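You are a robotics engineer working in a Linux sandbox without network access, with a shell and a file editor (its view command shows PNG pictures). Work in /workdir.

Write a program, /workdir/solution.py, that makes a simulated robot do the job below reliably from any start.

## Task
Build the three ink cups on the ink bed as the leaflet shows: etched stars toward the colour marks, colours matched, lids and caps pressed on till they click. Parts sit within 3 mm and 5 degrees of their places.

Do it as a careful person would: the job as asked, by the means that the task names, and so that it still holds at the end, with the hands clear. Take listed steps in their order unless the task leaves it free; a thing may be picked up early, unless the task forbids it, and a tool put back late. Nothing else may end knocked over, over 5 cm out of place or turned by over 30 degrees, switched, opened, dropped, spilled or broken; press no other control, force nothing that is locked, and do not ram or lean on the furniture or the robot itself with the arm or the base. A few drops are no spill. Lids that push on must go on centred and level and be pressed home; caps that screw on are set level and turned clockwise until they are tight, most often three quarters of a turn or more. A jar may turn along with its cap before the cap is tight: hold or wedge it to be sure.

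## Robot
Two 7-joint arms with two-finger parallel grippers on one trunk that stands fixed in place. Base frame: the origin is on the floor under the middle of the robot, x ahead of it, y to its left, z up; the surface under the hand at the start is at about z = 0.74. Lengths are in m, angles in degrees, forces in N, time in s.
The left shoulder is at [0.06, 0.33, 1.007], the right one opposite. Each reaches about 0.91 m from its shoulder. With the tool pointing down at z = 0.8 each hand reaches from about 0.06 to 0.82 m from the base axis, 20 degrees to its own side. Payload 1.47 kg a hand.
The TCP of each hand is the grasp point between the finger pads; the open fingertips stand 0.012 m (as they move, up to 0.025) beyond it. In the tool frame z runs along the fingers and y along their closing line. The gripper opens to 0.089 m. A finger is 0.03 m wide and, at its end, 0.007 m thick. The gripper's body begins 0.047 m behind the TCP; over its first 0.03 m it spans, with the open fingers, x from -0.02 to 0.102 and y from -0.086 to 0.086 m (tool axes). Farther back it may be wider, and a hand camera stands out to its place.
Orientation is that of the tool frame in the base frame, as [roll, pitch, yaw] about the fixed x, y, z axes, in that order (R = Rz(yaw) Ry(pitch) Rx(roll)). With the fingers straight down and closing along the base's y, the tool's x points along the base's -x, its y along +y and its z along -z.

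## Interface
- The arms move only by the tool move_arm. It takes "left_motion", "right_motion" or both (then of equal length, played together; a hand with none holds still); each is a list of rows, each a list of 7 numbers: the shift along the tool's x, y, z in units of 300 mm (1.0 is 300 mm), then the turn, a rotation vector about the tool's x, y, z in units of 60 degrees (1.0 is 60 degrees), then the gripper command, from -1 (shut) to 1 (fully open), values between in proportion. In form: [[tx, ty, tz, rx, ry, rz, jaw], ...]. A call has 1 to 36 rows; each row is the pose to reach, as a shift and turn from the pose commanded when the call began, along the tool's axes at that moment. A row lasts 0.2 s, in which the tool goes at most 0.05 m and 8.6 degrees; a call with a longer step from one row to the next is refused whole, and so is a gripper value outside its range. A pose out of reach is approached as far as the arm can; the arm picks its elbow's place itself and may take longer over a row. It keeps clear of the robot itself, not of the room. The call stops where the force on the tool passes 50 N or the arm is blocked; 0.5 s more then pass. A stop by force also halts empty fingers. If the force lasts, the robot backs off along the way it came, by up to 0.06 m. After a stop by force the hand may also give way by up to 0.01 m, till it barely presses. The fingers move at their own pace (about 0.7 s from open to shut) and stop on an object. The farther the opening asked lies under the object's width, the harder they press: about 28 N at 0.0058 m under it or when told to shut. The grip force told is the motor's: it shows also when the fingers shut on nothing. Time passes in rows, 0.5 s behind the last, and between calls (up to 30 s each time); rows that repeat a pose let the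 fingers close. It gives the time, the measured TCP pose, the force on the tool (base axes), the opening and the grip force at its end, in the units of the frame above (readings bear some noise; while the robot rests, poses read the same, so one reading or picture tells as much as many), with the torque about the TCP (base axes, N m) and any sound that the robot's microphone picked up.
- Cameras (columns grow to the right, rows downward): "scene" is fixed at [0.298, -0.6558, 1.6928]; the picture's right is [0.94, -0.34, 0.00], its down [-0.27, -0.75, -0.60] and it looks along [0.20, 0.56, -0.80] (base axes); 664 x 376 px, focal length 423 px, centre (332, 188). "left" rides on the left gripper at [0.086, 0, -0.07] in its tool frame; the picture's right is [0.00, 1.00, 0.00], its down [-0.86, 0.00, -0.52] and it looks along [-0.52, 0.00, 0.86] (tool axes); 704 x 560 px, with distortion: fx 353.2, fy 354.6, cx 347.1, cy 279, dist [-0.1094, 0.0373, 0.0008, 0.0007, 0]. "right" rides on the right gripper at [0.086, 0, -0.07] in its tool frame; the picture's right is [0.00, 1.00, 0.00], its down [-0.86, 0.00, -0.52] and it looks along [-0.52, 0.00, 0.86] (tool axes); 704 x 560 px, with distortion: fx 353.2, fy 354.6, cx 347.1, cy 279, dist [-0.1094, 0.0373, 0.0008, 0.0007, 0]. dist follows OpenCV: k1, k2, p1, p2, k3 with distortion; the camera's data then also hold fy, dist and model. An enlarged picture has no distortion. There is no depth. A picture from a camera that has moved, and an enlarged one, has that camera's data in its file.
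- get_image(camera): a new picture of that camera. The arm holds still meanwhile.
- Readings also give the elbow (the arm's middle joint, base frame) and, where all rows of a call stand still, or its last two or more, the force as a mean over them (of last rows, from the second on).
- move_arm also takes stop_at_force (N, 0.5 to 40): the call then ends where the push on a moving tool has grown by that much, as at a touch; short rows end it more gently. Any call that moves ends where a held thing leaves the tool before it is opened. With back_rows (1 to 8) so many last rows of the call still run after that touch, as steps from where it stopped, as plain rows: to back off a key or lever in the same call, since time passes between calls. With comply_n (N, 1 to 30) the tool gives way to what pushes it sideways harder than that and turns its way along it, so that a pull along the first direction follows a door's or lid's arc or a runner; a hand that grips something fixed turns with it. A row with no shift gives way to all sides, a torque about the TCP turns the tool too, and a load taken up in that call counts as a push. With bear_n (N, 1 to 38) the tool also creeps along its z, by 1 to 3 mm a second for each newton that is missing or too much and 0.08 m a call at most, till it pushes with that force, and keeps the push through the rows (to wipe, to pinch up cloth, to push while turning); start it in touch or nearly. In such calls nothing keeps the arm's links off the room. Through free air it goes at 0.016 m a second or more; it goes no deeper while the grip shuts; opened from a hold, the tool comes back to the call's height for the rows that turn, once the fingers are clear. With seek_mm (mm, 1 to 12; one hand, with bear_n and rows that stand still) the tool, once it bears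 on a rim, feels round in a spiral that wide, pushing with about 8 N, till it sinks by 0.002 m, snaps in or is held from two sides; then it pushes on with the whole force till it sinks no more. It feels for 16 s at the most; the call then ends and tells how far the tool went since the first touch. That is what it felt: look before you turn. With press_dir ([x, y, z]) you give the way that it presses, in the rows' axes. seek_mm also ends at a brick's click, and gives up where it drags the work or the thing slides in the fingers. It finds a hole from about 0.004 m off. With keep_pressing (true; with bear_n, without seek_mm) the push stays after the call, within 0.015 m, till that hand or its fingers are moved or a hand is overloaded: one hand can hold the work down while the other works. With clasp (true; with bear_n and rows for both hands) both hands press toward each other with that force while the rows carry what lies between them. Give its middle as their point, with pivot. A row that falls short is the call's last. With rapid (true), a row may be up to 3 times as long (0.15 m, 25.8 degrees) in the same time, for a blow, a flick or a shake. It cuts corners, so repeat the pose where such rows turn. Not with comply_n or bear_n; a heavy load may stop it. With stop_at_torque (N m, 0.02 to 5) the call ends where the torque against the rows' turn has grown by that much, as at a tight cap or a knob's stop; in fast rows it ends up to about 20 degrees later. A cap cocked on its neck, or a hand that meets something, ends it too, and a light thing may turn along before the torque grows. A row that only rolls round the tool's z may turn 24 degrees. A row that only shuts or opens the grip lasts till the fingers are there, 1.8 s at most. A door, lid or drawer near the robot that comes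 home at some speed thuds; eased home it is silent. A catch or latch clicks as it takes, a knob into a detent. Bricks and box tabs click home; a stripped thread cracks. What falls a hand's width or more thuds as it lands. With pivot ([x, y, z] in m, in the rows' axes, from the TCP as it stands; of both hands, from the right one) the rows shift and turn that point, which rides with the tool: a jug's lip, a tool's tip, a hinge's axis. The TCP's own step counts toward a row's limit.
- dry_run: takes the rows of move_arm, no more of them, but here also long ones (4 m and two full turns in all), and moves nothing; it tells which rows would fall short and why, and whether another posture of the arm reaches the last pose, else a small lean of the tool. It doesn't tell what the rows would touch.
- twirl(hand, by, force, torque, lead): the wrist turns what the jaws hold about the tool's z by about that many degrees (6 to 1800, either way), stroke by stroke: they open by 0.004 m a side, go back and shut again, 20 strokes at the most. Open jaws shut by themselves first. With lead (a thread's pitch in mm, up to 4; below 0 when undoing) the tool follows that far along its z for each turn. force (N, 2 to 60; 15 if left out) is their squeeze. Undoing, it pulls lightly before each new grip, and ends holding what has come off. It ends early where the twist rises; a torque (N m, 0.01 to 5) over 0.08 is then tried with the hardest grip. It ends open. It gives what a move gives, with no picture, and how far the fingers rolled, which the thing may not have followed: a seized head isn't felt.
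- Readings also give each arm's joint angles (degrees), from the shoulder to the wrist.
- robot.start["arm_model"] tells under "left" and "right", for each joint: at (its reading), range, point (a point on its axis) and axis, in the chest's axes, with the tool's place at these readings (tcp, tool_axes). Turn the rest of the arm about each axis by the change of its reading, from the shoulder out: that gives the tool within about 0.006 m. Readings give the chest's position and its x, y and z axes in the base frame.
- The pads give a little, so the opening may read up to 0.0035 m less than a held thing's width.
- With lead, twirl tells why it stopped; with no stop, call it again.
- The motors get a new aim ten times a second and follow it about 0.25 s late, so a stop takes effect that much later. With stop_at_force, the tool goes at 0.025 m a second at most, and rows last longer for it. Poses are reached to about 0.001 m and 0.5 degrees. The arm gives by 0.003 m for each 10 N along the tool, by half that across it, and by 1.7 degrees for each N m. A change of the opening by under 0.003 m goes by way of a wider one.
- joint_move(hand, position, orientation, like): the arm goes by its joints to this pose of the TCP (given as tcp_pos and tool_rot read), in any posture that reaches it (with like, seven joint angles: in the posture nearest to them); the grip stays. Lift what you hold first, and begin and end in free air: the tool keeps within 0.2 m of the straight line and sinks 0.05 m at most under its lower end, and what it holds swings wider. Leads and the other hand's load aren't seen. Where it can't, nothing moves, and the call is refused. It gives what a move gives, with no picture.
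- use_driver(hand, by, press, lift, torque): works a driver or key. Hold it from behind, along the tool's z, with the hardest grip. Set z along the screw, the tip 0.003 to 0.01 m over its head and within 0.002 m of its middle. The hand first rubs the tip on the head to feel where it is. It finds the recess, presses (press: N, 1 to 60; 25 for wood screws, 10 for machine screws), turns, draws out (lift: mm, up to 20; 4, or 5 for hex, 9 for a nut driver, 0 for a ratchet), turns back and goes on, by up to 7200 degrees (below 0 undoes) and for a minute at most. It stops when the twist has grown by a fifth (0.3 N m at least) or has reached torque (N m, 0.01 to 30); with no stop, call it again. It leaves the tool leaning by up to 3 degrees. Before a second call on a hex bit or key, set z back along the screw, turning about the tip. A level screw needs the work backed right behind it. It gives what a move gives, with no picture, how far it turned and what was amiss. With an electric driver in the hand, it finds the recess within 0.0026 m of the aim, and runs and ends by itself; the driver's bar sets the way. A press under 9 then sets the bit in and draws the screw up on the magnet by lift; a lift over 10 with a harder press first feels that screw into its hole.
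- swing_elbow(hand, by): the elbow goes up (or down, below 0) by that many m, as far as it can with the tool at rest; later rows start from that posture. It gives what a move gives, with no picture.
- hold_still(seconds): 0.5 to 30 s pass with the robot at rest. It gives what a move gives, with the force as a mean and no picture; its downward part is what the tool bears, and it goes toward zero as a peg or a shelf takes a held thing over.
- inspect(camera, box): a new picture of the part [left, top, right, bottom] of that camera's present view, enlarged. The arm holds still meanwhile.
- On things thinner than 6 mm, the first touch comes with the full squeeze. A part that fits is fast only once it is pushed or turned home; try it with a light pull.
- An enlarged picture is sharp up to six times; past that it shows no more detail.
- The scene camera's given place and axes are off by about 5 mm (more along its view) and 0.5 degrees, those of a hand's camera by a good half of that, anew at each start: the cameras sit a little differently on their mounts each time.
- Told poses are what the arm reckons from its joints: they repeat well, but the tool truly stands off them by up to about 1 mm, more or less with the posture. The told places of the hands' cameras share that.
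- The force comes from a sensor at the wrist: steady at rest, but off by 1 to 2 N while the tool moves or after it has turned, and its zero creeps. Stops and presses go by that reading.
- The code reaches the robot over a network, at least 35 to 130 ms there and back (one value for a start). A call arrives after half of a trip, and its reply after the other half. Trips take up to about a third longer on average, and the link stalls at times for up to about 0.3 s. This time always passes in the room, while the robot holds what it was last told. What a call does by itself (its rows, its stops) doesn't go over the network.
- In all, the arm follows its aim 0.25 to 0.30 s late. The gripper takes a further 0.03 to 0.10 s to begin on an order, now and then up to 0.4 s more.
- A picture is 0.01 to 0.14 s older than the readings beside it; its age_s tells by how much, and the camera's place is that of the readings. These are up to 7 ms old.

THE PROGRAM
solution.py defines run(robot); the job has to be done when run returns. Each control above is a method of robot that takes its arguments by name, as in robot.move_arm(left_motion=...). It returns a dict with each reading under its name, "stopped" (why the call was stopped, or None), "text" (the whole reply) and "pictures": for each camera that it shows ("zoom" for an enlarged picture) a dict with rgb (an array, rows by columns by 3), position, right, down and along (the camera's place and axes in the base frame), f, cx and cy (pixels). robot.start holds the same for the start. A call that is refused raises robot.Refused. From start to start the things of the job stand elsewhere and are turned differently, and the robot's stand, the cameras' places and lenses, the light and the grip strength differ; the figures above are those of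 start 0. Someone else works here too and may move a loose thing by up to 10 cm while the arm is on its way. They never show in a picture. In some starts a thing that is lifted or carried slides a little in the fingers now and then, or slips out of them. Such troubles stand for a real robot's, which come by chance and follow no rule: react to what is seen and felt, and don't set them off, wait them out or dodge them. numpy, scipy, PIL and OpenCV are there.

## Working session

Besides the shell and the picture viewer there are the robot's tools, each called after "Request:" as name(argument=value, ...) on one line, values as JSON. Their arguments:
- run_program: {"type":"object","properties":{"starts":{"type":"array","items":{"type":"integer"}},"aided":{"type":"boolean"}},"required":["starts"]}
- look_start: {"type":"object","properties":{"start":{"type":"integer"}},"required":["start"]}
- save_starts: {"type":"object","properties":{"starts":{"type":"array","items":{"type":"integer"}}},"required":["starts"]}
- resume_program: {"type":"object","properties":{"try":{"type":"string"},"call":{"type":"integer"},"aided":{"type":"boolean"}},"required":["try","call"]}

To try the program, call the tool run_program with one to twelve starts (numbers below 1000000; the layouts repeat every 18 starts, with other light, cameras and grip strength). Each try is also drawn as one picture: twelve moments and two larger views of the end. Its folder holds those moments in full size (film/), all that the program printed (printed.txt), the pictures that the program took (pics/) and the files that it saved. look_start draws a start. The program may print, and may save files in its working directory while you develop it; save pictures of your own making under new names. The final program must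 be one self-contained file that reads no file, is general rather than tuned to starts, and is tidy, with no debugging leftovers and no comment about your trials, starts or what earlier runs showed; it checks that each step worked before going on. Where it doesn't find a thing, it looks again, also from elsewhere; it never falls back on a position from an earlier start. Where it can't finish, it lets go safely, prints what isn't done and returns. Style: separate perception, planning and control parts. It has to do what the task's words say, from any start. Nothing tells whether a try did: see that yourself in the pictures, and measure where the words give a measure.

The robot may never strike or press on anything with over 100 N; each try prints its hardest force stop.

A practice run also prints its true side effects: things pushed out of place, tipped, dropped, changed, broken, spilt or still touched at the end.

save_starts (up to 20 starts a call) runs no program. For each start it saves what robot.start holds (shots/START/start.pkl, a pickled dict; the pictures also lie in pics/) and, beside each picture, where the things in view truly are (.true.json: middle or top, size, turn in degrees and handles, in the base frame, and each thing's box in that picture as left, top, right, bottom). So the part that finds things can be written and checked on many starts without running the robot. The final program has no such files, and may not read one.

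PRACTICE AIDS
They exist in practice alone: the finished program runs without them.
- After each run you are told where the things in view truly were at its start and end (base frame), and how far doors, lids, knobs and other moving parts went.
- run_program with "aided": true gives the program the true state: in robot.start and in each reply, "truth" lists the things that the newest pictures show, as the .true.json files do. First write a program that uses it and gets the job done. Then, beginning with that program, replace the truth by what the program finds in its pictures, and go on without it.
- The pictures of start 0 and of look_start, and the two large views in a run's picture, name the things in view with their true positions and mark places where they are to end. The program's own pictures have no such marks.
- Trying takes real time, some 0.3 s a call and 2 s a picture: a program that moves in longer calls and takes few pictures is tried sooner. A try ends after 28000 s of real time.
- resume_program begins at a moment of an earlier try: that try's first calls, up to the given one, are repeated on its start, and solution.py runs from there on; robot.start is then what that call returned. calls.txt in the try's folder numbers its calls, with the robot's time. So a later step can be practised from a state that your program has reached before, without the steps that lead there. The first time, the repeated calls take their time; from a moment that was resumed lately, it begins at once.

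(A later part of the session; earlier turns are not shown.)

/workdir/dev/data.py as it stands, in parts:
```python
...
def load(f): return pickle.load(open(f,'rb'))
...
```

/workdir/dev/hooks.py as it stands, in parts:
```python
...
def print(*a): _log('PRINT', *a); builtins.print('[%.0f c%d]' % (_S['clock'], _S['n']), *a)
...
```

Request:
run_program(starts=[0,1,2,3,5,7,10,12], aided=true)

```text
start 0: the program ran to its end; ended at 647 s after 317 calls; force stops 0; side effects: none; picture: runs/021_start0/film.png
truly, at the start (base frame, m): etched plate middle [0.513, 0.462, 0.745], turned 113.0 degrees; etched plate middle [0.483, 0.337, 0.745], turned 61.0 degrees; etched plate middle [0.438, 0.101, 0.745], turned -124.0 degrees; cup frame middle [0.797, -0.166, 0.75], turned 90.0 degrees; doctor ring middle [0.83, 0.184, 0.746], turned -160.0 degrees; doctor ring middle [0.918, 0.402, 0.746], turned 39.0 degrees; doctor ring middle [0.774, 0.279, 0.746], turned 115.0 degrees; cup barrel middle [0.766, 0.07, 0.761], turned -151.0 degrees; cup barrel middle [0.559, 0.205, 0.761], turned 109.0 degrees; cup barrel middle [0.629, 0.288, 0.761], turned 113.0 degrees; magnet core middle [0.429, -0.125, 0.767], turned 79.0 degrees; magnet core middle [0.554, 0.058, 0.767], turned -145.0 degrees; magnet core middle [0.368, -0.271, 0.767], turned -131.0 degrees; cup lid middle [0.491, -0.249, 0.755], turned -110.0 degrees; cup lid middle [0.703, -0.474, 0.755], turned -33.0 degrees; cup lid middle [0.595, -0.387, 0.755], turned 125.0 degrees
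truly, at the end (base frame, m): etched plate middle [0.65, 0.088, 0.761], turned -90.0 degrees; etched plate middle [0.65, 0.0, 0.761], turned -90.0 degrees; etched plate middle [0.65, -0.088, 0.761], turned -91.0 degrees; cup frame middle [0.672, 0.0, 0.777], turned -90.0 degrees; doctor ring middle [0.668, -0.001, 0.772], turned -146.0 degrees; doctor ring middle [0.67, 0.088, 0.772], turned 13.0 degrees; doctor ring middle [0.669, -0.089, 0.772], turned 100.0 degrees; cup barrel middle [0.67, 0.088, 0.793], turned -143.0 degrees; cup barrel middle [0.668, -0.001, 0.793], turned 92.0 degrees; cup barrel middle [0.669, -0.089, 0.793], turned 86.0 degrees; magnet core middle [0.668, -0.001, 0.801], turned 102.0 degrees; cup lid middle [0.67, 0.088, 0.824], turned -80.0 degrees; cup lid middle [0.668, -0.001, 0.824], turned 7.0 degrees; cup lid middle [0.669, -0.089, 0.824], turned 166.0 degrees; filler cap middle [0.668, -0.001, 0.841], turned -92.0 degrees; filler cap middle [0.67, 0.088, 0.841], turned 45.0 degrees
[647 c317] All three ink cups are built.

start 1: the program ran to its end; ended at 1083 s after 572 calls; force stops 0; side effects: none; picture: runs/021_start1/film.png
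truly, at the start (base frame, m): etched plate middle [0.417, 0.169, 0.745], turned -126.0 degrees; etched plate middle [0.832, 0.488, 0.745], turned -20.0 degrees; etched plate middle [0.553, 0.031, 0.745], turned -75.0 degrees; cup frame middle [0.833, -0.077, 0.75], turned 72.0 degrees; doctor ring middle [0.689, 0.488, 0.746], turned -35.0 degrees; doctor ring middle [0.741, 0.231, 0.746], turned -78.0 degrees; doctor ring middle [0.54, 0.429, 0.746], turned 174.0 degrees; cup barrel middle [0.833, 0.285, 0.761], turned -124.0 degrees; cup barrel middle [0.744, 0.308, 0.761], turned 20.0 degrees; cup barrel middle [0.853, 0.175, 0.761], turned 9.0 degrees; magnet core middle [0.687, -0.415, 0.767], turned 80.0 degrees; magnet core middle [0.561, -0.065, 0.767], turned -28.0 degrees; magnet core middle [0.471, -0.179, 0.767], turned -64.0 degrees; cup lid middle [0.525, -0.265, 0.755], turned -165.0 degrees; cup lid middle [0.677, -0.289, 0.755], turned 141.0 degrees; cup lid middle [0.689, -0.507, 0.755], turned -105.0 degrees
truly, at the end (base frame, m): etched plate middle [0.7, 0.0, 0.761], turned -90.0 degrees; etched plate middle [0.7, 0.088, 0.761], turned -90.0 degrees; etched plate middle [0.7, -0.088, 0.761], turned -90.0 degrees; cup frame middle [0.723, -0.001, 0.777], turned -90.0 degrees; doctor ring middle [0.719, 0.086, 0.772], turned -36.0 degrees; doctor ring middle [0.72, -0.088, 0.772], turned -39.0 degrees; doctor ring middle [0.72, 0.0, 0.772], turned 145.0 degrees; cup barrel middle [0.719, 0.086, 0.793], turned -143.0 degrees; cup barrel middle [0.723, -0.001, 0.8], turned -100.0 degrees; cup barrel middle [0.72, -0.088, 0.793], turned -11.0 degrees; magnet core middle [0.561, -0.082, 0.767], turned 111.0 degrees; magnet core middle [0.719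, 0.085, 0.801], turned -9.0 degrees; magnet core middle [0.595, 0.024, 0.758], turned -55.0 degrees; cup lid middle [0.525, -0.265, 0.755], turned -165.0 degrees; cup lid middle [0.677, -0.289, 0.755], turned 141.0 degrees; cup lid middle [0.689, -0.507, 0.755], turned -105.0 degrees
[346 c178] the barrel of the middle cup: the part slipped out of the fingers
[508 c263] the core of the middle cup: the core did not go home
[552 c290] the core of the middle cup: the core did not go home
[603 c317] the core of the middle cup: the core did not go home
[620 c329] the core of the middle cup: the part slipped out of the fingers
[677 c357] the core of the middle cup: the core did not go home
[713 c375] the core of the middle cup: the part slipped out of the fingers
[763 c403] the core of the middle cup: the core did not go home
[821 c435] the core of the middle cup: the core did not go home
[884 c468] the core of the middle cup: the core did not go home
[949 c501] the core of the middle cup: the core did not go home
[1007 c533] the core of the middle cup: the core did not go home
[1070 c566] the core of the middle cup: the core did not go home
[1078 c571] Stopped: the core of the middle cup failed too often.
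[1083 c572] Not done: the core of the middle cup, the core of the right cup, the lid of the left cup, the lid of the middle cup, the lid of the right cup, the cap of the left cup, the cap of the middle cup, the cap of the right cup.

start 2: the program ran to its end; ended at 693 s after 342 calls; force stops 0; side effects: none; picture: runs/021_start2/film.png
truly, at the start (base frame, m): etched plate middle [0.424, 0.366, 0.745], turned -173.0 degrees; etched plate middle [0.643, 0.206, 0.745], turned -154.0 degrees; etched plate middle [0.519, 0.083, 0.745], turned -12.0 degrees; cup frame middle [0.801, -0.131, 0.75], turned -92.0 degrees; doctor ring middle [0.744, 0.158, 0.746], turned 28.0 degrees; doctor ring middle [0.89, 0.328, 0.746], turned 42.0 degrees; doctor ring middle [0.534, 0.377, 0.746], turned 101.0 degrees; cup barrel middle [0.872, 0.21, 0.761], turned 57.0 degrees; cup barrel middle [0.62, 0.431, 0.761], turned 122.0 degrees; cup barrel middle [0.703, 0.321, 0.761], turned -73.0 degrees; magnet core middle [0.563, -0.321, 0.767], turned 41.0 degrees; magnet core middle [0.557, -0.131, 0.767], turned -85.0 degrees; magnet core middle [0.651, -0.336, 0.767], turned 92.0 degrees; cup lid middle [0.656, -0.424, 0.755], turned 20.0 degrees; cup lid middle [0.465, -0.101, 0.755], turned 11.0 degrees; cup lid middle [0.511, -0.56, 0.755], turned -148.0 degrees
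truly, at the end (base frame, m): etched plate middle [0.65, -0.012, 0.761], turned -90.0 degrees; etched plate middle [0.65, -0.1, 0.761], turned -90.0 degrees; etched plate middle [0.65, -0.187, 0.761], turned -90.0 degrees; cup frame middle [0.673, -0.1, 0.777], turned -90.0 degrees; doctor ring middle [0.671, -0.1, 0.772], turned 20.0 degrees; doctor ring middle [0.671, -0.189, 0.772], turned 12.0 degrees; cup barrel middle [0.668, -0.013, 0.793], turned 38.0 degrees; cup barrel middle [0.671, -0.1, 0.793], turned 74.0 degrees; cup barrel middle [0.671, -0.189, 0.793], turned -123.0 degrees; magnet core middle [0.668, -0.013, 0.801], turned -72.0 degrees; magnet core middle [0.671, -0.1, 0.801], turned 115.0 degrees; cup lid middle [0.668, -0.013, 0.824], turned 60.0 degrees; cup lid middle [0.671, -0.1, 0.824], turned 13.0 degrees; cup lid middle [0.671, -0.189, 0.824], turned -110.0 degrees; filler cap middle [0.668, -0.013, 0.841], turned -108.0 degrees
[693 c342] All three ink cups are built.

start 3: the program ran to its end; ended at 532 s after 270 calls; force stops 0; side effects: none; picture: runs/021_start3/film.png
truly, at the start (base frame, m): etched plate middle [0.577, 0.529, 0.745], turned 124.0 degrees; etched plate middle [0.481, 0.379, 0.745], turned 67.0 degrees; etched plate middle [0.407, 0.172, 0.745], turned -169.0 degrees; cup frame middle [0.798, 0.103, 0.75], turned -90.0 degrees; doctor ring middle [0.538, 0.197, 0.746], turned 20.0 degrees; doctor ring middle [0.633, 0.385, 0.746], turned 7.0 degrees; doctor ring middle [0.9, 0.456, 0.746], turned 166.0 degrees; cup barrel middle [0.726, 0.575, 0.761], turned 57.0 degrees; cup barrel middle [0.733, 0.378, 0.761], turned -117.0 degrees; cup barrel middle [0.813, 0.315, 0.761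], turned -10.0 degrees; magnet core middle [0.632, -0.126, 0.767], turned 119.0 degrees; magnet core middle [0.709, -0.124, 0.767], turned -154.0 degrees; magnet core middle [0.737, -0.295, 0.767], turned 8.0 degrees; cup lid middle [0.526, -0.087, 0.755], turned 12.0 degrees; cup lid middle [0.791, -0.113, 0.755], turned 88.0 degrees; cup lid middle [0.521, -0.179, 0.755], turned -21.0 degrees
truly, at the end (base frame, m): etched plate middle [0.65, 0.188, 0.761], turned -90.0 degrees; etched plate middle [0.65, 0.1, 0.761], turned -90.0 degrees; etched plate middle [0.65, 0.012, 0.761], turned -90.0 degrees; cup frame middle [0.673, 0.101, 0.777], turned -90.0 degrees; doctor ring middle [0.672, 0.014, 0.772], turned 11.0 degrees; doctor ring middle [0.67, 0.102, 0.772], turned -5.0 degrees; doctor ring middle [0.671, 0.188, 0.772], turned 135.0 degrees; cup barrel middle [0.671, 0.188, 0.793], turned 27.0 degrees; cup barrel middle [0.669, 0.102, 0.793], turned -139.0 degrees; cup barrel middle [0.672, 0.014, 0.793], turned -37.0 degrees; magnet core middle [0.672, 0.014, 0.801], turned 43.0 degrees; cup lid middle [0.672, 0.188, 0.824], turned 30.0 degrees; cup lid middle [0.669, 0.102, 0.824], turned 108.0 degrees; cup lid middle [0.672, 0.014, 0.824], turned 4.0 degrees; filler cap middle [0.673, -0.39, 0.747], turned -30.0 degrees; filler cap middle [0.483, -0.316, 0.747], turned 156.0 degrees
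[519 c269] the cap of the left cup: there is no clear route
[519 c269] the cap of the left cup: there is no clear route
[519 c269] the cap of the left cup: there is no clear route
[519 c269] the cap of the left cup: there is no clear route
[519 c269] the cap of the left cup: there is no clear route
[519 c269] the cap of the left cup: there is no clear route
[519 c269] the cap of the left cup: there is no clear route
[519 c269] the cap of the left cup: there is no clear route
[519 c269] the cap of the left cup: there is no clear route
[519 c269] the cap of the left cup: there is no clear route
[519 c269] the cap of the left cup: there is no clear route
[519 c269] the cap of the left cup: there is no clear route
[519 c269] Stopped: the cap of the left cup failed too often.
[532 c270] Not done: the cap of the left cup, the cap of the middle cup, the cap of the right cup.

start 5: the program ran to its end; ended at 1215 s after 446 calls; force stops 0; side effects: none; picture: runs/021_start5/film.png
truly, at the start (base frame, m): etched plate middle [0.583, 0.344, 0.745], turned -171.0 degrees; etched plate middle [0.577, 0.164, 0.745], turned 113.0 degrees; etched plate middle [0.367, 0.159, 0.745], turned -168.0 degrees; cup frame middle [0.798, -0.1, 0.75], turned -90.0 degrees; doctor ring middle [0.662, 0.294, 0.746], turned -96.0 degrees; doctor ring middle [0.755, 0.353, 0.746], turned 14.0 degrees; doctor ring middle [0.767, 0.173, 0.746], turned 32.0 degrees; cup barrel middle [0.388, 0.291, 0.761], turned 26.0 degrees; cup barrel middle [0.743, 0.272, 0.761], turned 151.0 degrees; cup barrel middle [0.535, 0.011, 0.761], turned -13.0 degrees; magnet core middle [0.605, -0.459, 0.767], turned 80.0 degrees; magnet core middle [0.704, -0.552, 0.767], turned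 -89.0 degrees; magnet core middle [0.472, -0.181, 0.767], turned 87.0 degrees; cup lid middle [0.796, -0.349, 0.755], turned -150.0 degrees; cup lid middle [0.525, -0.107, 0.755], turned -16.0 degrees; cup lid middle [0.44, -0.397, 0.755], turned 73.0 degrees
truly, at the end (base frame, m): etched plate middle [0.65, -0.1, 0.761], turned -90.0 degrees; etched plate middle [0.65, -0.012, 0.761], turned -90.0 degrees; etched plate middle [0.654, -0.188, 0.763], turned -90.0 degrees; cup frame middle [0.673, -0.1, 0.778], turned -90.0 degrees; doctor ring middle [0.669, -0.189, 0.775], turned -170.0 degrees; doctor ring middle [0.755, 0.353, 0.746], turned 14.0 degrees; doctor ring middle [0.767, 0.173, 0.746], turned 32.0 degrees; cup barrel middle [0.388, 0.291, 0.761], turned 26.0 degrees; cup barrel middle [0.743, 0.272, 0.761], turned 151.0 degrees; cup barrel middle [0.535, 0.011, 0.761], turned -13.0 degrees; magnet core middle [0.605, -0.459, 0.767], turned 80.0 degrees; magnet core middle [0.704, -0.552, 0.767], turned -89.0 degrees; magnet core middle [0.472, -0.181, 0.767], turned 87.0 degrees; cup lid middle [0.796, -0.349, 0.755], turned -150.0 degrees; cup lid middle [0.525, -0.107, 0.755], turned -16.0 degrees; cup lid middle [0.44, -0.397, 0.755], turned 73.0 degrees
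[349 c145] the ring of the right cup: the ring did not go home
[532 c222] the ring of the right cup: the ring did not go home
[686 c262] the ring of the right cup: the ring did not go home
[828 c302] the ring of the right cup: the ring did not go home
[1211 c445] Stopped: the ring of the right cup failed too often.
[1215 c446] Not done: the ring of the left cup, the ring of the middle cup, the ring of the right cup, the barrel of the left cup, the barrel of the middle cup, the barrel of the right cup, the core of the left cup, the core of the middle cup, the core of the right cup, the lid of the left cup, the lid of the middle cup, the lid of the right cup, the cap of the left cup, the cap of the middle cup, the cap of the right cup.

start 7: the program ran to its end; ended at 324 s after 171 calls; force stops 0; side effects: none; picture: runs/021_start7/film.png
truly, at the start (base frame, m): etched plate middle [0.426, 0.309, 0.745], turned 28.0 degrees; etched plate middle [0.562, 0.294, 0.745], turned 107.0 degrees; etched plate middle [0.685, 0.527, 0.745], turned -15.0 degrees; cup frame middle [0.798, 0.0, 0.75], turned -90.0 degrees; doctor ring middle [0.448, 0.094, 0.746], turned -118.0 degrees; doctor ring middle [0.63, 0.392, 0.746], turned -95.0 degrees; doctor ring middle [0.517, 0.462, 0.746], turned 19.0 degrees; cup barrel middle [0.814, 0.201, 0.761], turned 15.0 degrees; cup barrel middle [0.749, 0.336, 0.761], turned -111.0 degrees; cup barrel middle [0.928, 0.345, 0.761], turned 4.0 degrees; magnet core middle [0.65, -0.473, 0.767], turned -46.0 degrees; magnet core middle [0.702, -0.358, 0.767], turned -48.0 degrees; magnet core middle [0.7, -0.233, 0.767], turned 16.0 degrees; cup lid middle [0.364, -0.383, 0.755], turned -5.0 degrees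; cup lid middle [0.439, -0.198, 0.755], turned 158.0 degrees; cup lid middle [0.904, -0.413, 0.755], turned 79.0 degrees
truly, at the end (base frame, m): etched plate middle [0.65, 0.0, 0.761], turned -90.0 degrees; etched plate middle [0.65, 0.089, 0.761], turned -90.0 degrees; etched plate middle [0.65, -0.087, 0.761], turned -90.0 degrees; cup frame middle [0.673, 0.0, 0.777], turned -90.0 degrees; doctor ring middle [0.67, -0.089, 0.772], turned -148.0 degrees; doctor ring middle [0.669, 0.0, 0.772], turned -103.0 degrees; doctor ring middle [0.669, 0.088, 0.772], turned -21.0 degrees; cup barrel middle [0.814, 0.201, 0.761], turned 15.0 degrees; cup barrel middle [0.749, 0.336, 0.761], turned -111.0 degrees; cup barrel middle [0.671, -0.088, 0.793], turned -45.0 degrees; magnet core middle [0.65, -0.473, 0.767], turned -46.0 degrees; magnet core middle [0.702, -0.358, 0.767], turned -48.0 degrees; magnet core middle [0.7, -0.233, 0.767], turned 16.0 degrees; cup lid middle [0.364, -0.383, 0.755], turned -5.0 degrees; cup lid middle [0.439, -0.198, 0.755], turned 158.0 degrees; cup lid middle [0.904, -0.413, 0.755], turned 79.0 degrees
[310 c159] the barrel of the middle cup: the hand fell short of its goal
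[311 c160] the barrel of the middle cup: the hand fell short of its goal
[312 c161] the barrel of the middle cup: the hand fell short of its goal
[313 c162] the barrel of the middle cup: the hand fell short of its goal
[314 c163] the barrel of the middle cup: the hand fell short of its goal
[315 c164] the barrel of the middle cup: the hand fell short of its goal
[316 c165] the barrel of the middle cup: the hand fell short of its goal
[317 c166] the barrel of the middle cup: the hand fell short of its goal
[318 c167] the barrel of the middle cup: the hand fell short of its goal
[319 c168] the barrel of the middle cup: the hand fell short of its goal
[320 c169] the barrel of the middle cup: the hand fell short of its goal
[321 c170] the barrel of the middle cup: the hand fell short of its goal
[321 c170] Stopped: the barrel of the middle cup failed too often.
[324 c171] Not done: the barrel of the left cup, the barrel of the middle cup, the core of the left cup, the core of the middle cup, the core of the right cup, the lid of the left cup, the lid of the middle cup, the lid of the right cup, the cap of the left cup, the cap of the middle cup, the cap of the right cup.

start 10: the program ran to its end; ended at 838 s after 354 calls; force stops 0; side effects: none; picture: runs/021_start10/film.png
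truly, at the start (base frame, m): etched plate middle [0.598, 0.485, 0.745], turned -120.0 degrees; etched plate middle [0.485, 0.36, 0.745], turned -143.0 degrees; etched plate middle [0.514, -0.053, 0.745], turned 63.0 degrees; cup frame middle [0.829, -0.033, 0.75], turned -83.0 degrees; doctor ring middle [0.461, 0.045, 0.746], turned 71.0 degrees; doctor ring middle [0.544, 0.146, 0.746], turned 120.0 degrees; doctor ring middle [0.641, 0.307, 0.746], turned -149.0 degrees; cup barrel middle [0.715, 0.209, 0.761], turned 48.0 degrees; cup barrel middle [0.715, 0.469, 0.761], turned 78.0 degrees; cup barrel middle [0.793, 0.296, 0.761], turned -96.0 degrees; magnet core middle [0.675, -0.246, 0.767], turned 176.0 degrees; magnet core middle [0.565, -0.26, 0.767], turned -110.0 degrees; magnet core middle [0.722, -0.508, 0.767], turned 21.0 degrees; cup lid middle [0.642, -0.427, 0.755], turned 89.0 degrees; cup lid middle [0.919, -0.271, 0.755], turned 18.0 degrees; cup lid middle [0.805, -0.247, 0.755], turned 19.0 degrees
truly, at the end (base frame, m): etched plate middle [0.65, 0.089, 0.761], turned -90.0 degrees; etched plate middle [0.65, 0.001, 0.761], turned -90.0 degrees; etched plate middle [0.65, -0.087, 0.761], turned -90.0 degrees; cup frame middle [0.672, 0.0, 0.777], turned -90.0 degrees; doctor ring middle [0.669, -0.087, 0.772], turned 78.0 degrees; doctor ring middle [0.668, -0.001, 0.772], turned 146.0 degrees; doctor ring middle [0.669, 0.087, 0.772], turned -166.0 degrees; cup barrel middle [0.668, 0.087, 0.793], turned 38.0 degrees; cup barrel middle [0.668, -0.001, 0.793], turned 40.0 degrees; cup barrel middle [0.668, -0.088, 0.793], turned -128.0 degrees; cup lid middle [0.668, 0.087, 0.824], turned 131.0 degrees; cup lid middle [0.668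, -0.001, 0.824], turned 39.0 degrees; cup lid middle [0.668, -0.088, 0.824], turned 40.0 degrees; filler cap middle [0.668, 0.087, 0.841], turned -28.0 degrees
[838 c354] All three ink cups are built.

start 12: the program ran to its end; ended at 1197 s after 582 calls; force stops 0; side effects: none; picture: runs/021_start12/film.png
truly, at the start (base frame, m): etched plate middle [0.542, 0.345, 0.745], turned -117.0 degrees; etched plate middle [0.48, 0.071, 0.745], turned 56.0 degrees; etched plate middle [0.44, 0.245, 0.745], turned -90.0 degrees; cup frame middle [0.816, -0.024, 0.75], turned -93.0 degrees; doctor ring middle [0.528, -0.109, 0.746], turned -1.0 degrees; doctor ring middle [0.476, 0.513, 0.746], turned 19.0 degrees; doctor ring middle [0.715, 0.289, 0.746], turned 34.0 degrees; cup barrel middle [0.764, 0.366, 0.761], turned 4.0 degrees; cup barrel middle [0.702, 0.47, 0.761], turned -47.0 degrees; cup barrel middle [0.609, 0.199, 0.761], turned -31.0 degrees; magnet core middle [0.499, -0.27, 0.767], turned 84.0 degrees; magnet core middle [0.439, -0.098, 0.767], turned -29.0 degrees; magnet core middle [0.657, -0.311, 0.767], turned 2.0 degrees; cup lid middle [0.61, -0.441, 0.755], turned -148.0 degrees; cup lid middle [0.703, -0.227, 0.755], turned 79.0 degrees; cup lid middle [0.786, -0.465, 0.755], turned -178.0 degrees
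truly, at the end (base frame, m): etched plate middle [0.65, 0.088, 0.761], turned -90.0 degrees; etched plate middle [0.65, -0.088, 0.761], turned -91.0 degrees; etched plate middle [0.65, 0.0, 0.761], turned -90.0 degrees; cup frame middle [0.673, 0.0, 0.777], turned -90.0 degrees; doctor ring middle [0.67, 0.088, 0.772], turned 23.0 degrees; doctor ring middle [0.669, -0.001, 0.772], turned 30.0 degrees; cup barrel middle [0.67, 0.088, 0.793], turned -7.0 degrees; cup barrel middle [0.483, -0.001, 0.761], turned -84.0 degrees; cup barrel middle [0.669, -0.087, 0.793], turned -119.0 degrees; magnet core middle [0.67, -0.087, 0.801], turned 94.0 degrees; cup lid middle [0.67, 0.088, 0.824], turned -108.0 degrees; cup lid middle [0.483, -0.001, 0.792], turned 106.0 degrees; cup lid middle [0.786, -0.465, 0.755], turned -178.0 degrees; filler cap middle [0.432, -0.388, 0.747], turned -63.0 degrees
[400 c193] the barrel of the right cup: the yellow barrel did not go home
[418 c205] the barrel of the right cup: the part slipped out of the fingers
[449 c229] the barrel of the right cup: the yellow barrel did not go home
[485 c256] the barrel of the right cup: the yellow barrel did not go home
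[521 c283] the barrel of the right cup: the yellow barrel did not go home
[558 c310] the barrel of the right cup: the yellow barrel did not go home
[595 c337] the barrel of the right cup: the yellow barrel did not go home
[614 c349] the barrel of the right cup: the part slipped out of the fingers
[1138 c541] the lid of the middle cup: the blue lid did not go home
[1194 c581] Stopped: no part was found for the lid of the middle cup.
[1197 c582] Not done: the lid of the middle cup, the lid of the right cup, the cap of the left cup, the cap of the middle cup, the cap of the right cup.
```

```bash
cd /workdir; cat > dev/ins.sh <<'E'
#!/bin/bash
# compact list of insertions
grep -E "INSERTED|SITS|PRINT|SLIP|FALLEN" $1/log.txt | sed -E 's/^ *([0-9.]+) +[0-9]+s /\1 /; s/ +/ /g; s/\[ /[/g' | sed -E 's/ [lr] [0-9]+ .*SLIP/ SLIP/' | cut -c1-${2:-130}
E
chmod +x dev/ins.sh; dev/ins.sh runs/021_start5 | head -24; echo; dev/ins.sh runs/021_start1 | sed -n 15,34p
```

```text
119.3 c57 INSERTED plate True off [2.1 -1.2 1.2 0.1 3. -0. ] lean 0 dt 20.3
121.7 c60 SITS plate True [0.5 0.1 0.4 -0.5 -0.3 0.4] score 0.80 1.0
121.7 c60 SITS plate True [0.5 0.1 0.4 -0.5 -0.3 0.4] score 0.76 1.0
155.7 c72 INSERTED plate True off [-0.4 -0.7 0.2 0.9 1.6 -0.2] lean 10 dt 16.1
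158.6 c75 SITS plate True [-0.1 0.5 0.1 1. 0.3 0.3] score 0.90 1.0
158.6 c75 SITS plate True [-0.1 0.5 0.1 1. 0.3 0.3] score 0.69 1.0
179.3 c84 INSERTED plate True off [0.8 0.1 -0.1 0.1 0.1 -0.2] lean 0 dt 3.7
181.9 c87 SITS plate True [0.4 0.2 0.1 -0.8 -0.2 0.4] score 0.81 1.0
181.9 c87 SITS plate True [0.4 0.2 0.1 -0.8 -0.2 0.4] score 0.65 1.0
212.8 c99 INSERTED frame True off [2.2 1.9 2.9 -0.1 -4.2 0. ] lean 9 dt 12.5
215.2 c102 SITS frame True [-0.7 -0.5 0.3 -0.3 -1.5 -0.1] score 0.74 1.0
215.2 c102 SITS frame True [-0.7 -0.5 0.3 -0.3 -1.5 -0.1] score 0.72 1.0
275.0 c125 INSERTED ring False off [1.3 -2.7 2.9 0.1 1. 0.4] lean 0 dt 17.3
293.1 c131 INSERTED ring False off [0.5 -1.8 2.2 0.6 0.9 -0.1] lean -2 dt 16.5
316.9 c138 INSERTED ring False off [1.7 0.8 2.2 -0.1 2.3 0.1] lean -3 dt 22.2
349.0 c145 INSERTED ring False off [-0.9 -0.6 2.7 2.1 2.2 0.5] lean -4 dt 30.5
349.0 c145 PRINT the ring of the right cup: the ring did not go home
397.5 c164 INSERTED ring False off [0.9 -0.2 2.7 4.2 0.4 -0.4] lean -0 dt 29.0
438.6 c171 INSERTED ring True off [1.3 0.4 1.9 4.8 0.9 -0.1] lean -3 dt 39.5
442.5 c175 SITS ring False [0.1 0.4 0.8 -0.8 -1.6 0. ] score 0.75 1.0
453.4 c181 FALLEN ring [667.4 -187.7 765.9] 15 (array([669.1, -187.3, 768.2, 1.1, -2.5, -0.5]), np.float64(0.7298017044727761))
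453.4 c181 SITS ring False [1.8 0.8 3.1 1.1 -2.5 -0.1] score 0.79 1.0
486.1 c192 INSERTED ring True off [1.8 -1.5 1.7 1.1 1.3 -0.4] lean 0 dt 18.2
488.5 c195 SITS ring False [-0.1 -1.4 1.7 -0.2 -2.3 -0. ] score 0.77 1.0

268.3 c132 SITS ring True [-0.3 -0.9 0.2 1.2 0. 0. ] score 0.80 1.0
285.9 c141 INSERTED ring True off [0.5 -0.2 0.7 0.2 -0. 0. ] lean 10 dt 3.8
288.2 c144 SITS ring True [0.3 -0.9 0.7 -0.1 -0.1 -0. ] score 0.81 1.0
288.2 c144 SITS ring True [0.3 -0.9 0.7 -0.1 -0.1 -0. ] score 0.77 1.0
306.9 c154 INSERTED ring True off [0.5 0.1 1.4 0.2 0.2 0.2] lean 10 dt 5.6
310.6 c158 SITS ring True [0.4 -0.3 0.5 0.2 0.2 0. ] score 0.76 1.0
310.6 c158 SITS ring True [0.4 -0.3 0.5 0.2 0.2 0. ] score 0.79 1.0
331.3 c169 INSERTED barrel True off [1.7 0. 1.2 0. 0.5 0.1] lean 28 dt 9.3
333.6 c172 SITS yellow barrel True [1. 0.7 -0.8 0.4 -0.7 -0. ] score 0.77 1.0
333.6 c172 SITS yellow barrel True [1. 0.7 -0.8 0.4 -0.7 -0. ] score 0.70 1.0
345.6 c178 SLIP barrel [([0.833, 0.285, 0.761], 0), ([0.83, 0.416, 0.761], 180), ([0.72, -0.089, 0.793], 0)]
345.6 c178 PRINT the barrel of the middle cup: the part slipped out of the fingers
364.9 c190 INSERTED barrel True off [0.4 0.3 0.2 -0.1 0.2 -0.1] lean 20 dt 4.1
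367.2 c193 SITS blue barrel True [1.2 -0.2 0.8 0.4 -1.6 0. ] score 0.61 1.0
367.2 c193 SITS blue barrel True [1.2 -0.2 0.8 0.4 -1.6 0. ] score 0.75 1.0
396.8 c204 INSERTED barrel True off [-1. 3.6 -0.1 0.7 -0.4 -0.4] lean 20 dt 17.1
399.2 c207 SITS red barrel False [-1.6 3. -0.4 -0.1 -0.1 0. ] score 0.71 1.0
410.3 c213 FALLEN red barrel [718.9 88.7 771.2] 15 (array([719.4, 89.2, 770.9, 0.2, 0.1, -0.3]), np.float64(0.7611760566178515))
410.3 c213 SITS red barrel False [-1.1 3.5 -0.6 0.2 0.1 -0. ] score 0.74 1.0
435.9 c224 INSERTED barrel True off [-1.9 -0.1 -0.2 0.2 0.7 1. ] lean 10 dt 9.5
```

```bash
cd /workdir; cat dev/lg.sh; dev/lg.sh runs/021_start5 49 60 250; dev/lg.sh runs/021_start1 172 193 250
```

```text
#!/bin/bash
# lg.sh rundir from to : log lines between call numbers, short
awk -v a=$2 -v b=$3 '{c=substr($3,2)+0; if (c>=a && c<=b) print}' /workdir/runs/$1/log.txt | sed -E 's/^ *([0-9.]+) +[0-9]+s /\1 /; s/ +/ /g; s/q \[[^]]*\] //; s/; the commanded pose is now the measured one//' | cut -c1-${4:-330}awk: fatal: cannot open file `/workdir/runs/runs/021_start5/log.txt' for reading: No such file or directory
awk: fatal: cannot open file `/workdir/runs/runs/021_start1/log.txt' for reading: No such file or directory
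```

```bash
cd /workdir; dev/lg.sh 021_start5 49 60 250; dev/lg.sh 021_start1 172 193 250
```

```text
91.2 c49 r 6 [366.2 158.8 782.2 -77.9 -0.1 -0.1] dev [ 0.1 0.2 -0.1] w68.0 F [0.2 0. 0.6] e1211 dt1.9 
93.2 c50 r 7 {'stop_at_force': 4.0} [366.2 158.9 763.3 -77.9 -0.1 -0.1] dev [0.1 0.3 0.5] w68.0 F [ 0.1 0. -0.3] e1203 dt2.0 
94.8 c51 r 1 [366.2 158.7 763.4 -77.9 -0.1 0. ] dev [0.1 0.1 0.6] w55.9 F [ 0.5 0.7 -0.2] e1203 dt1.6 
99.0 c52 r 17 [ 648.5 -188.3 864.9 -0.1 0.2 -0.1] dev [-0.7 -0.1 0.7] w55.9 F [-0.2 0.6 -4.2] e1219 dt4.2 err [-0.4 -1.3 -1.7] tilt 0
99.0 c53 picture 22
99.0 c53 drift [-0.1 -0.5 0.4 -0.3 0.1 -0. ]
99.0 c53 held plate True 0.87 [ 1. -0.1 0.6 0. -0. 0. ]
99.0 c53 insert [ 648.2 -188.2 780.3 0. 0. -0. ]
101.0 c54 r 6 [ 648.1 -188.7 792.6 -0.2 0.2 -0.1] dev [-0.1 -0.5 0.2] w55.9 F [ 0. 0.2 -4.1] e1195 dt2.0 err [ 0.2 -0.7 -1.7] tilt 0
102.7 c55 r 6 {'stop_at_force': 4.0} [ 647.7 -188.1 783.8 -0.2 -0.1 0.1] dev [-0.5 0.1 6.4] w55.9 F [ 0.4 -0.3 -3.7] e1188 dt1.7 STOP err [ 0.7 -1. -1.5] tilt 0
104.9 c56 r 8 {'bear_n': 5} [ 648.1 -188.1 783.7 -0.2 0.1 0.1] dev [-0. 0.2 -0.1] w55.9 F [ 0.2 -0.3 2.1] e1188 dt2.2 err [ 0.2 -1. -1.6] tilt 0
119.3 c57 r 3 {'bear_n': 7, 'seek_mm': 4} [ 650.2 -189.4 781.5 0.1 3. -0. ] dev [ 2.1 -1.3 -2.2] w55.9 F [-1.1 0.2 -0.2] e1189 dt14.4 STOP ['the right tool went since the first touch: [0.0021, -0.0011, -0.0023]', 'stopped in row 3 (right hand): it sa
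119.3 c57 INSERTED plate True off [ 2.1 -1.2 1.2 0.1 3. -0. ] lean 0 dt 20.3
120.3 c58 r 1 [ 650.5 -189.3 781.6 0.2 3. -0.1] dev [0.2 0.1 0.1] w67.5 F [ 0. 0.1 -0.1] e1188 dt1.0 
121.7 c59 r 4 [ 650.9 -189.4 866.8 0.1 3. -0.1] dev [ 0.5 -0.1 0.2] w67.5 F [ 0. -0.2 0. ] e1218 dt1.4 
121.7 c60 picture 23
121.7 c60 drift [-0.7 -0.2 0.2 -0.1 0.3 0.1]
121.7 c60 seen plate [ 649.2 -188.1 755.1] 0.79 0.4 [0.4 0.2]
121.7 c60 SITS plate True [ 0.5 0.1 0.4 -0.5 -0.3 0.4] score 0.80 1.0
121.7 c60 SITS plate True [ 0.5 0.1 0.4 -0.5 -0.3 0.4] score 0.76 1.0
121.7 c60 STEP the plate of the middle cup
121.7 c60 take plate [582.4 344. 739.1] left cost 2.2 pick [581.8 347.1 765.5 -80.5 10. 0. ] put [ 646. -100.1 781.5 -0. 10. -0. ] 
333.6 c172 picture 46
333.6 c172 drift [-0.3 -0.8 -1.3 -0.1 -0.1 0.4]
333.6 c172 seen yellow barrel [718.7 -90.9 771.5] 0.76 0.0 [1. 0.4]
333.6 c172 SITS yellow barrel True [ 1. 0.7 -0.8 0.4 -0.7 -0. ] score 0.77 1.0
333.6 c172 SITS yellow barrel True [ 1. 0.7 -0.8 0.4 -0.7 -0. ] score 0.70 1.0
333.6 c172 STEP the barrel of the middle cup
333.6 c172 take blue barrel [744.6 306.3 739.5] left cost 1.3 pick [741.3 306.3 786.4 0. 10. 0. ] put [718. -0.6 818.4 -30.1 10. 0. ] 
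337.2 c173 l 14 [741.3 306.3 871.2 0. 10. -0.1] dev [ 0. 0. -0.2] w62.4 F [0.1 0.1 0.1] e1101 dt3.6 
337.2 c174 picture 47
337.2 c174 drift [ 1.1 1.6 0.7 0. -0.1 0. ]
337.2 c174 seen blue barrel [744.6 306.3 739.5] 0.80 -0.0 [1.3 1.6]
338.9 c175 l 5 [742.2 307.4 820.1 0.1 10.2 -0.1] dev [-0.4 -0.4 -0.2] w62.4 F [-0.2 0.3 0.1] e1081 dt1.7 
341.7 c176 l 11 {'stop_at_force': 4.0} [743.6 308. 787.6 0.1 10.2 -0.1] dev [1. 0.2 0.3] w62.4 F [0.3 0.1 0.4] e1067 dt2.8 
343.2 c177 l 1 [743.7 308.1 787.7 0.1 10.2 -0.1] dev [1.1 0.3 0.4] w50.0 F [0.1 0.2 0.1] e1067 dt1.5 
345.6 c178 l 13 [726.9 158.6 904.1 -15.2 10.2 0.1] dev [ 18.2 154. 0.7] w0.0 F [-1. -3.4 0.3] e1112 dt2.4 STOP ['stopped in row 10 (left hand): the held thing left the tool'] SLIP barrel [([0.833, 0.285, 0.761], 0), ([0.83, 0.416, 0.761], 180), ([0.7
345.6 c178 PRINT the barrel of the middle cup: the part slipped out of the fingers
347.4 c179 l 6 [762.7 315.2 911.8 -1.1 10. 0.3] dev [-0.9 7.7 0.5] w88.8 F [-0.1 0.2 -0.2] e1108 dt1.8 
348.3 c180 l 2 [763.8 306.9 911.7 -1.7 9.8 -0.1] dev [ 0.2 -0.6 0.4] w88.8 F [0.1 0. 0.1] e1108 dt0.9 
348.3 c181 picture 48
348.3 c181 drift [ 1. 1.1 0.6 -0. -0.1 0.1]
348.3 c181 stock {'barrel': 1} [('blue barrel', [832.0, 414.0], 0.43)]
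348.3 c181 take blue barrel [832.3 414.4 739.5] left cost 3.1 pick [831.8 414.3 787.9 10. 20. 0. ] put [720.4 -2. 819.9 -30.1 20. -0. ] 
350.8 c182 l 8 [831.5 414. 872.4 10.1 20. -0.2] dev [-0.4 -0.3 -0.5] w61.6 F [ 0. 0.5 -0.2] e1065 dt2.5 
350.8 c183 picture 49
350.8 c183 drift [-0. 0. 0. 0. 0. 0.]
350.8 c183 seen blue barrel [832.3 414.4 739.5] 0.43 0.0 [-0.9 0.2]
352.6 c184 l 5 [830.9 414.3 819.3 10.1 20.1 -0.2] dev [-0. -0.2 -0.3] w61.6 F [-0.1 0. -0.2] e1043 dt1.8 
355.4 c185 l 11 {'stop_at_force': 4.0} [830.9 414.3 786.9 10.1 20.1 -0.3] dev [-0. -0.2 0.3] w61.6 F [-0.1 -0.1 -0.1] e1029 dt2.8 
357.0 c186 l 1 [830.7 414.3 786.9 10.1 20.1 -0.2] dev [-0.2 -0.2 0.3] w50.0 F [0. 0.1 0.2] e1029 dt1.6 
360.8 c187 l 16 [701.6 8.9 905.9 -30.2 19.9 -0.1] dev [ 0.1 -0.1 1. ] w50.0 F [ 0. -0.1 -0.9] e1116 dt3.8 err [ 0.4 -0.3 -2.3] tilt 180
360.8 c188 picture 50
360.8 c188 drift [-0.3 0.3 -0.7 0.1 -0. 0.1]
360.8 c188 held blue barrel True 0.48 [-2.1 0. 4. -0. -0. -0. ]
360.8 c188 seen ring [720.9 -2.2 765.5] 0.70 0.0 [-0.7 -0.6]
360.8 c188 insert [720.1 -2.7 824.6 -30.1 20. 0. ]
362.8 c189 l 6 [720.2 -2.6 839.5 -30.2 20.2 0. ] dev [ 0.1 0.2 -0.1] w50.0 F [-0.2 0.1 -1.1] e1080 dt2.0 err [-0.2 -0.9 -7.1] tilt 180
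364.9 c190 l 6 {'stop_at_force': 4.0} [720.5 -2.5 824.8 -30.2 20.2 -0. ] dev [0.4 0.3 3.2] w50.0 F [-0.1 0. 0. ] e1074 dt2.1 STOP err [-0.5 0.2 -7.8] tilt 180
364.9 c190 INSERTED barrel True off [ 0.4 0.3 0.2 -0.1 0.2 -0.1] lean 20 dt 4.1
365.9 c191 l 1 [720.5 -2.5 824.8 -30.2 20.2 -0. ] dev [ 0.4 0.3 -0. ] w62.4 F [0.2 0. 0. ] e1074 dt1.0 
367.2 c192 l 4 [720.6 -2.2 909.7 -30.1 20.2 0. ] dev [ 0.1 0.3 -0.1] w62.4 F [ 0.2 0. -0.3] e1107 dt1.3 
367.2 c193 picture 51
367.2 c193 drift [-0.6 0.4 -0.7 0. 0.1 0.2]
367.2 c193 seen blue barrel [720.2 -2.8 771.5] 0.58 -0.0 [ 0. -0.4]
367.2 c193 SITS blue barrel True [ 1.2 -0.2 0.8 0.4 -1.6 0. ] score 0.61 1.0
367.2 c193 SITS blue barrel True [ 1.2 -0.2 0.8 0.4 -1.6 0. ] score 0.75 1.0
367.2 c193 STEP the barrel of the left cup
367.2 c193 take red barrel [833.3 283.2 739.5] left cost 2.7 pick [832.8 283.2 787.9 0. 20. 0. ] put [720.3 86. 819.9 -20.3 20. 0. ] 
```

```bash
cd /workdir/dev; cat > tr.py <<'E'
import sys,pickle,glob
run,name=sys.argv[1:3]; last=None
for f in sorted(glob.glob('/workdir/runs/%s/p*.pkl'%run))[int(sys.argv[3])-1:int(sys.argv[4])]:
    d=pickle.load(open(f,'rb'))
    L=[([round(1000*v) for v in t['centre']],t.get('tilt')) for t in d['truth'] or [] if name in t['name']]
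    print(f[-7:-4],'c%d'%d['call'],L)
E
python3 tr.py 021_start5 plate 23 33; cat v.py; python3 v.py 021_start5 2 23
```

```text
023 c60 [([583, 344, 745], 0), ([577, 164, 745], 0), ([652, -188, 763], 2)]
024 c63 [([583, 344, 745], 0), ([577, 164, 745], 0), ([652, -188, 763], 2)]
025 c68 [([638, -100, 847], 0), ([577, 164, 745], 0), ([652, -188, 763], 2)]
026 c75 [([650, -100, 761], 0), ([577, 164, 745], 0), ([652, -188, 763], 2)]
027 c77 [([650, -100, 761], 0), ([577, 164, 745], 0), ([652, -188, 763], 2)]
028 c82 [([650, -100, 761], 0), ([650, -12, 846], 0), ([652, -188, 763], 2)]
029 c87 [([650, -100, 761], 0), ([650, -12, 761], 0), ([652, -188, 763], 2)]
030 c90 [([650, -100, 761], 0), ([650, -12, 761], 0), ([652, -188, 763], 2)]
031 c95 [([650, -100, 761], 0), ([650, -12, 761], 0), ([652, -188, 763], 2)]
032 c102 [([650, -100, 761], 0), ([650, -12, 761], 0), ([652, -188, 763], 2)]
033 c105 [([650, -100, 761], 0), ([650, -12, 761], 0), ([652, -188, 763], 2)]
# v.py run n1 n2 ... : draws the logged pictures with the models
from lib import *
ims=[]
sc=float(sys.argv[2])
for n in sys.argv[3:]:
    s,load,things,d=P(sys.argv[1],int(n))
    if load: fit_held(load,s,6,9)
    all_=[t for t in things if not t.lost]+([load] if load else [])
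    im=draw(s,all_,sc,all_); cv2.putText(im,n,(5,20),0,0.7,(0,255,255),2); ims.append(im)
mont(ims,2 if len(ims)>1 else 1,ims[0].shape[1],'/tmp/m.png')
```

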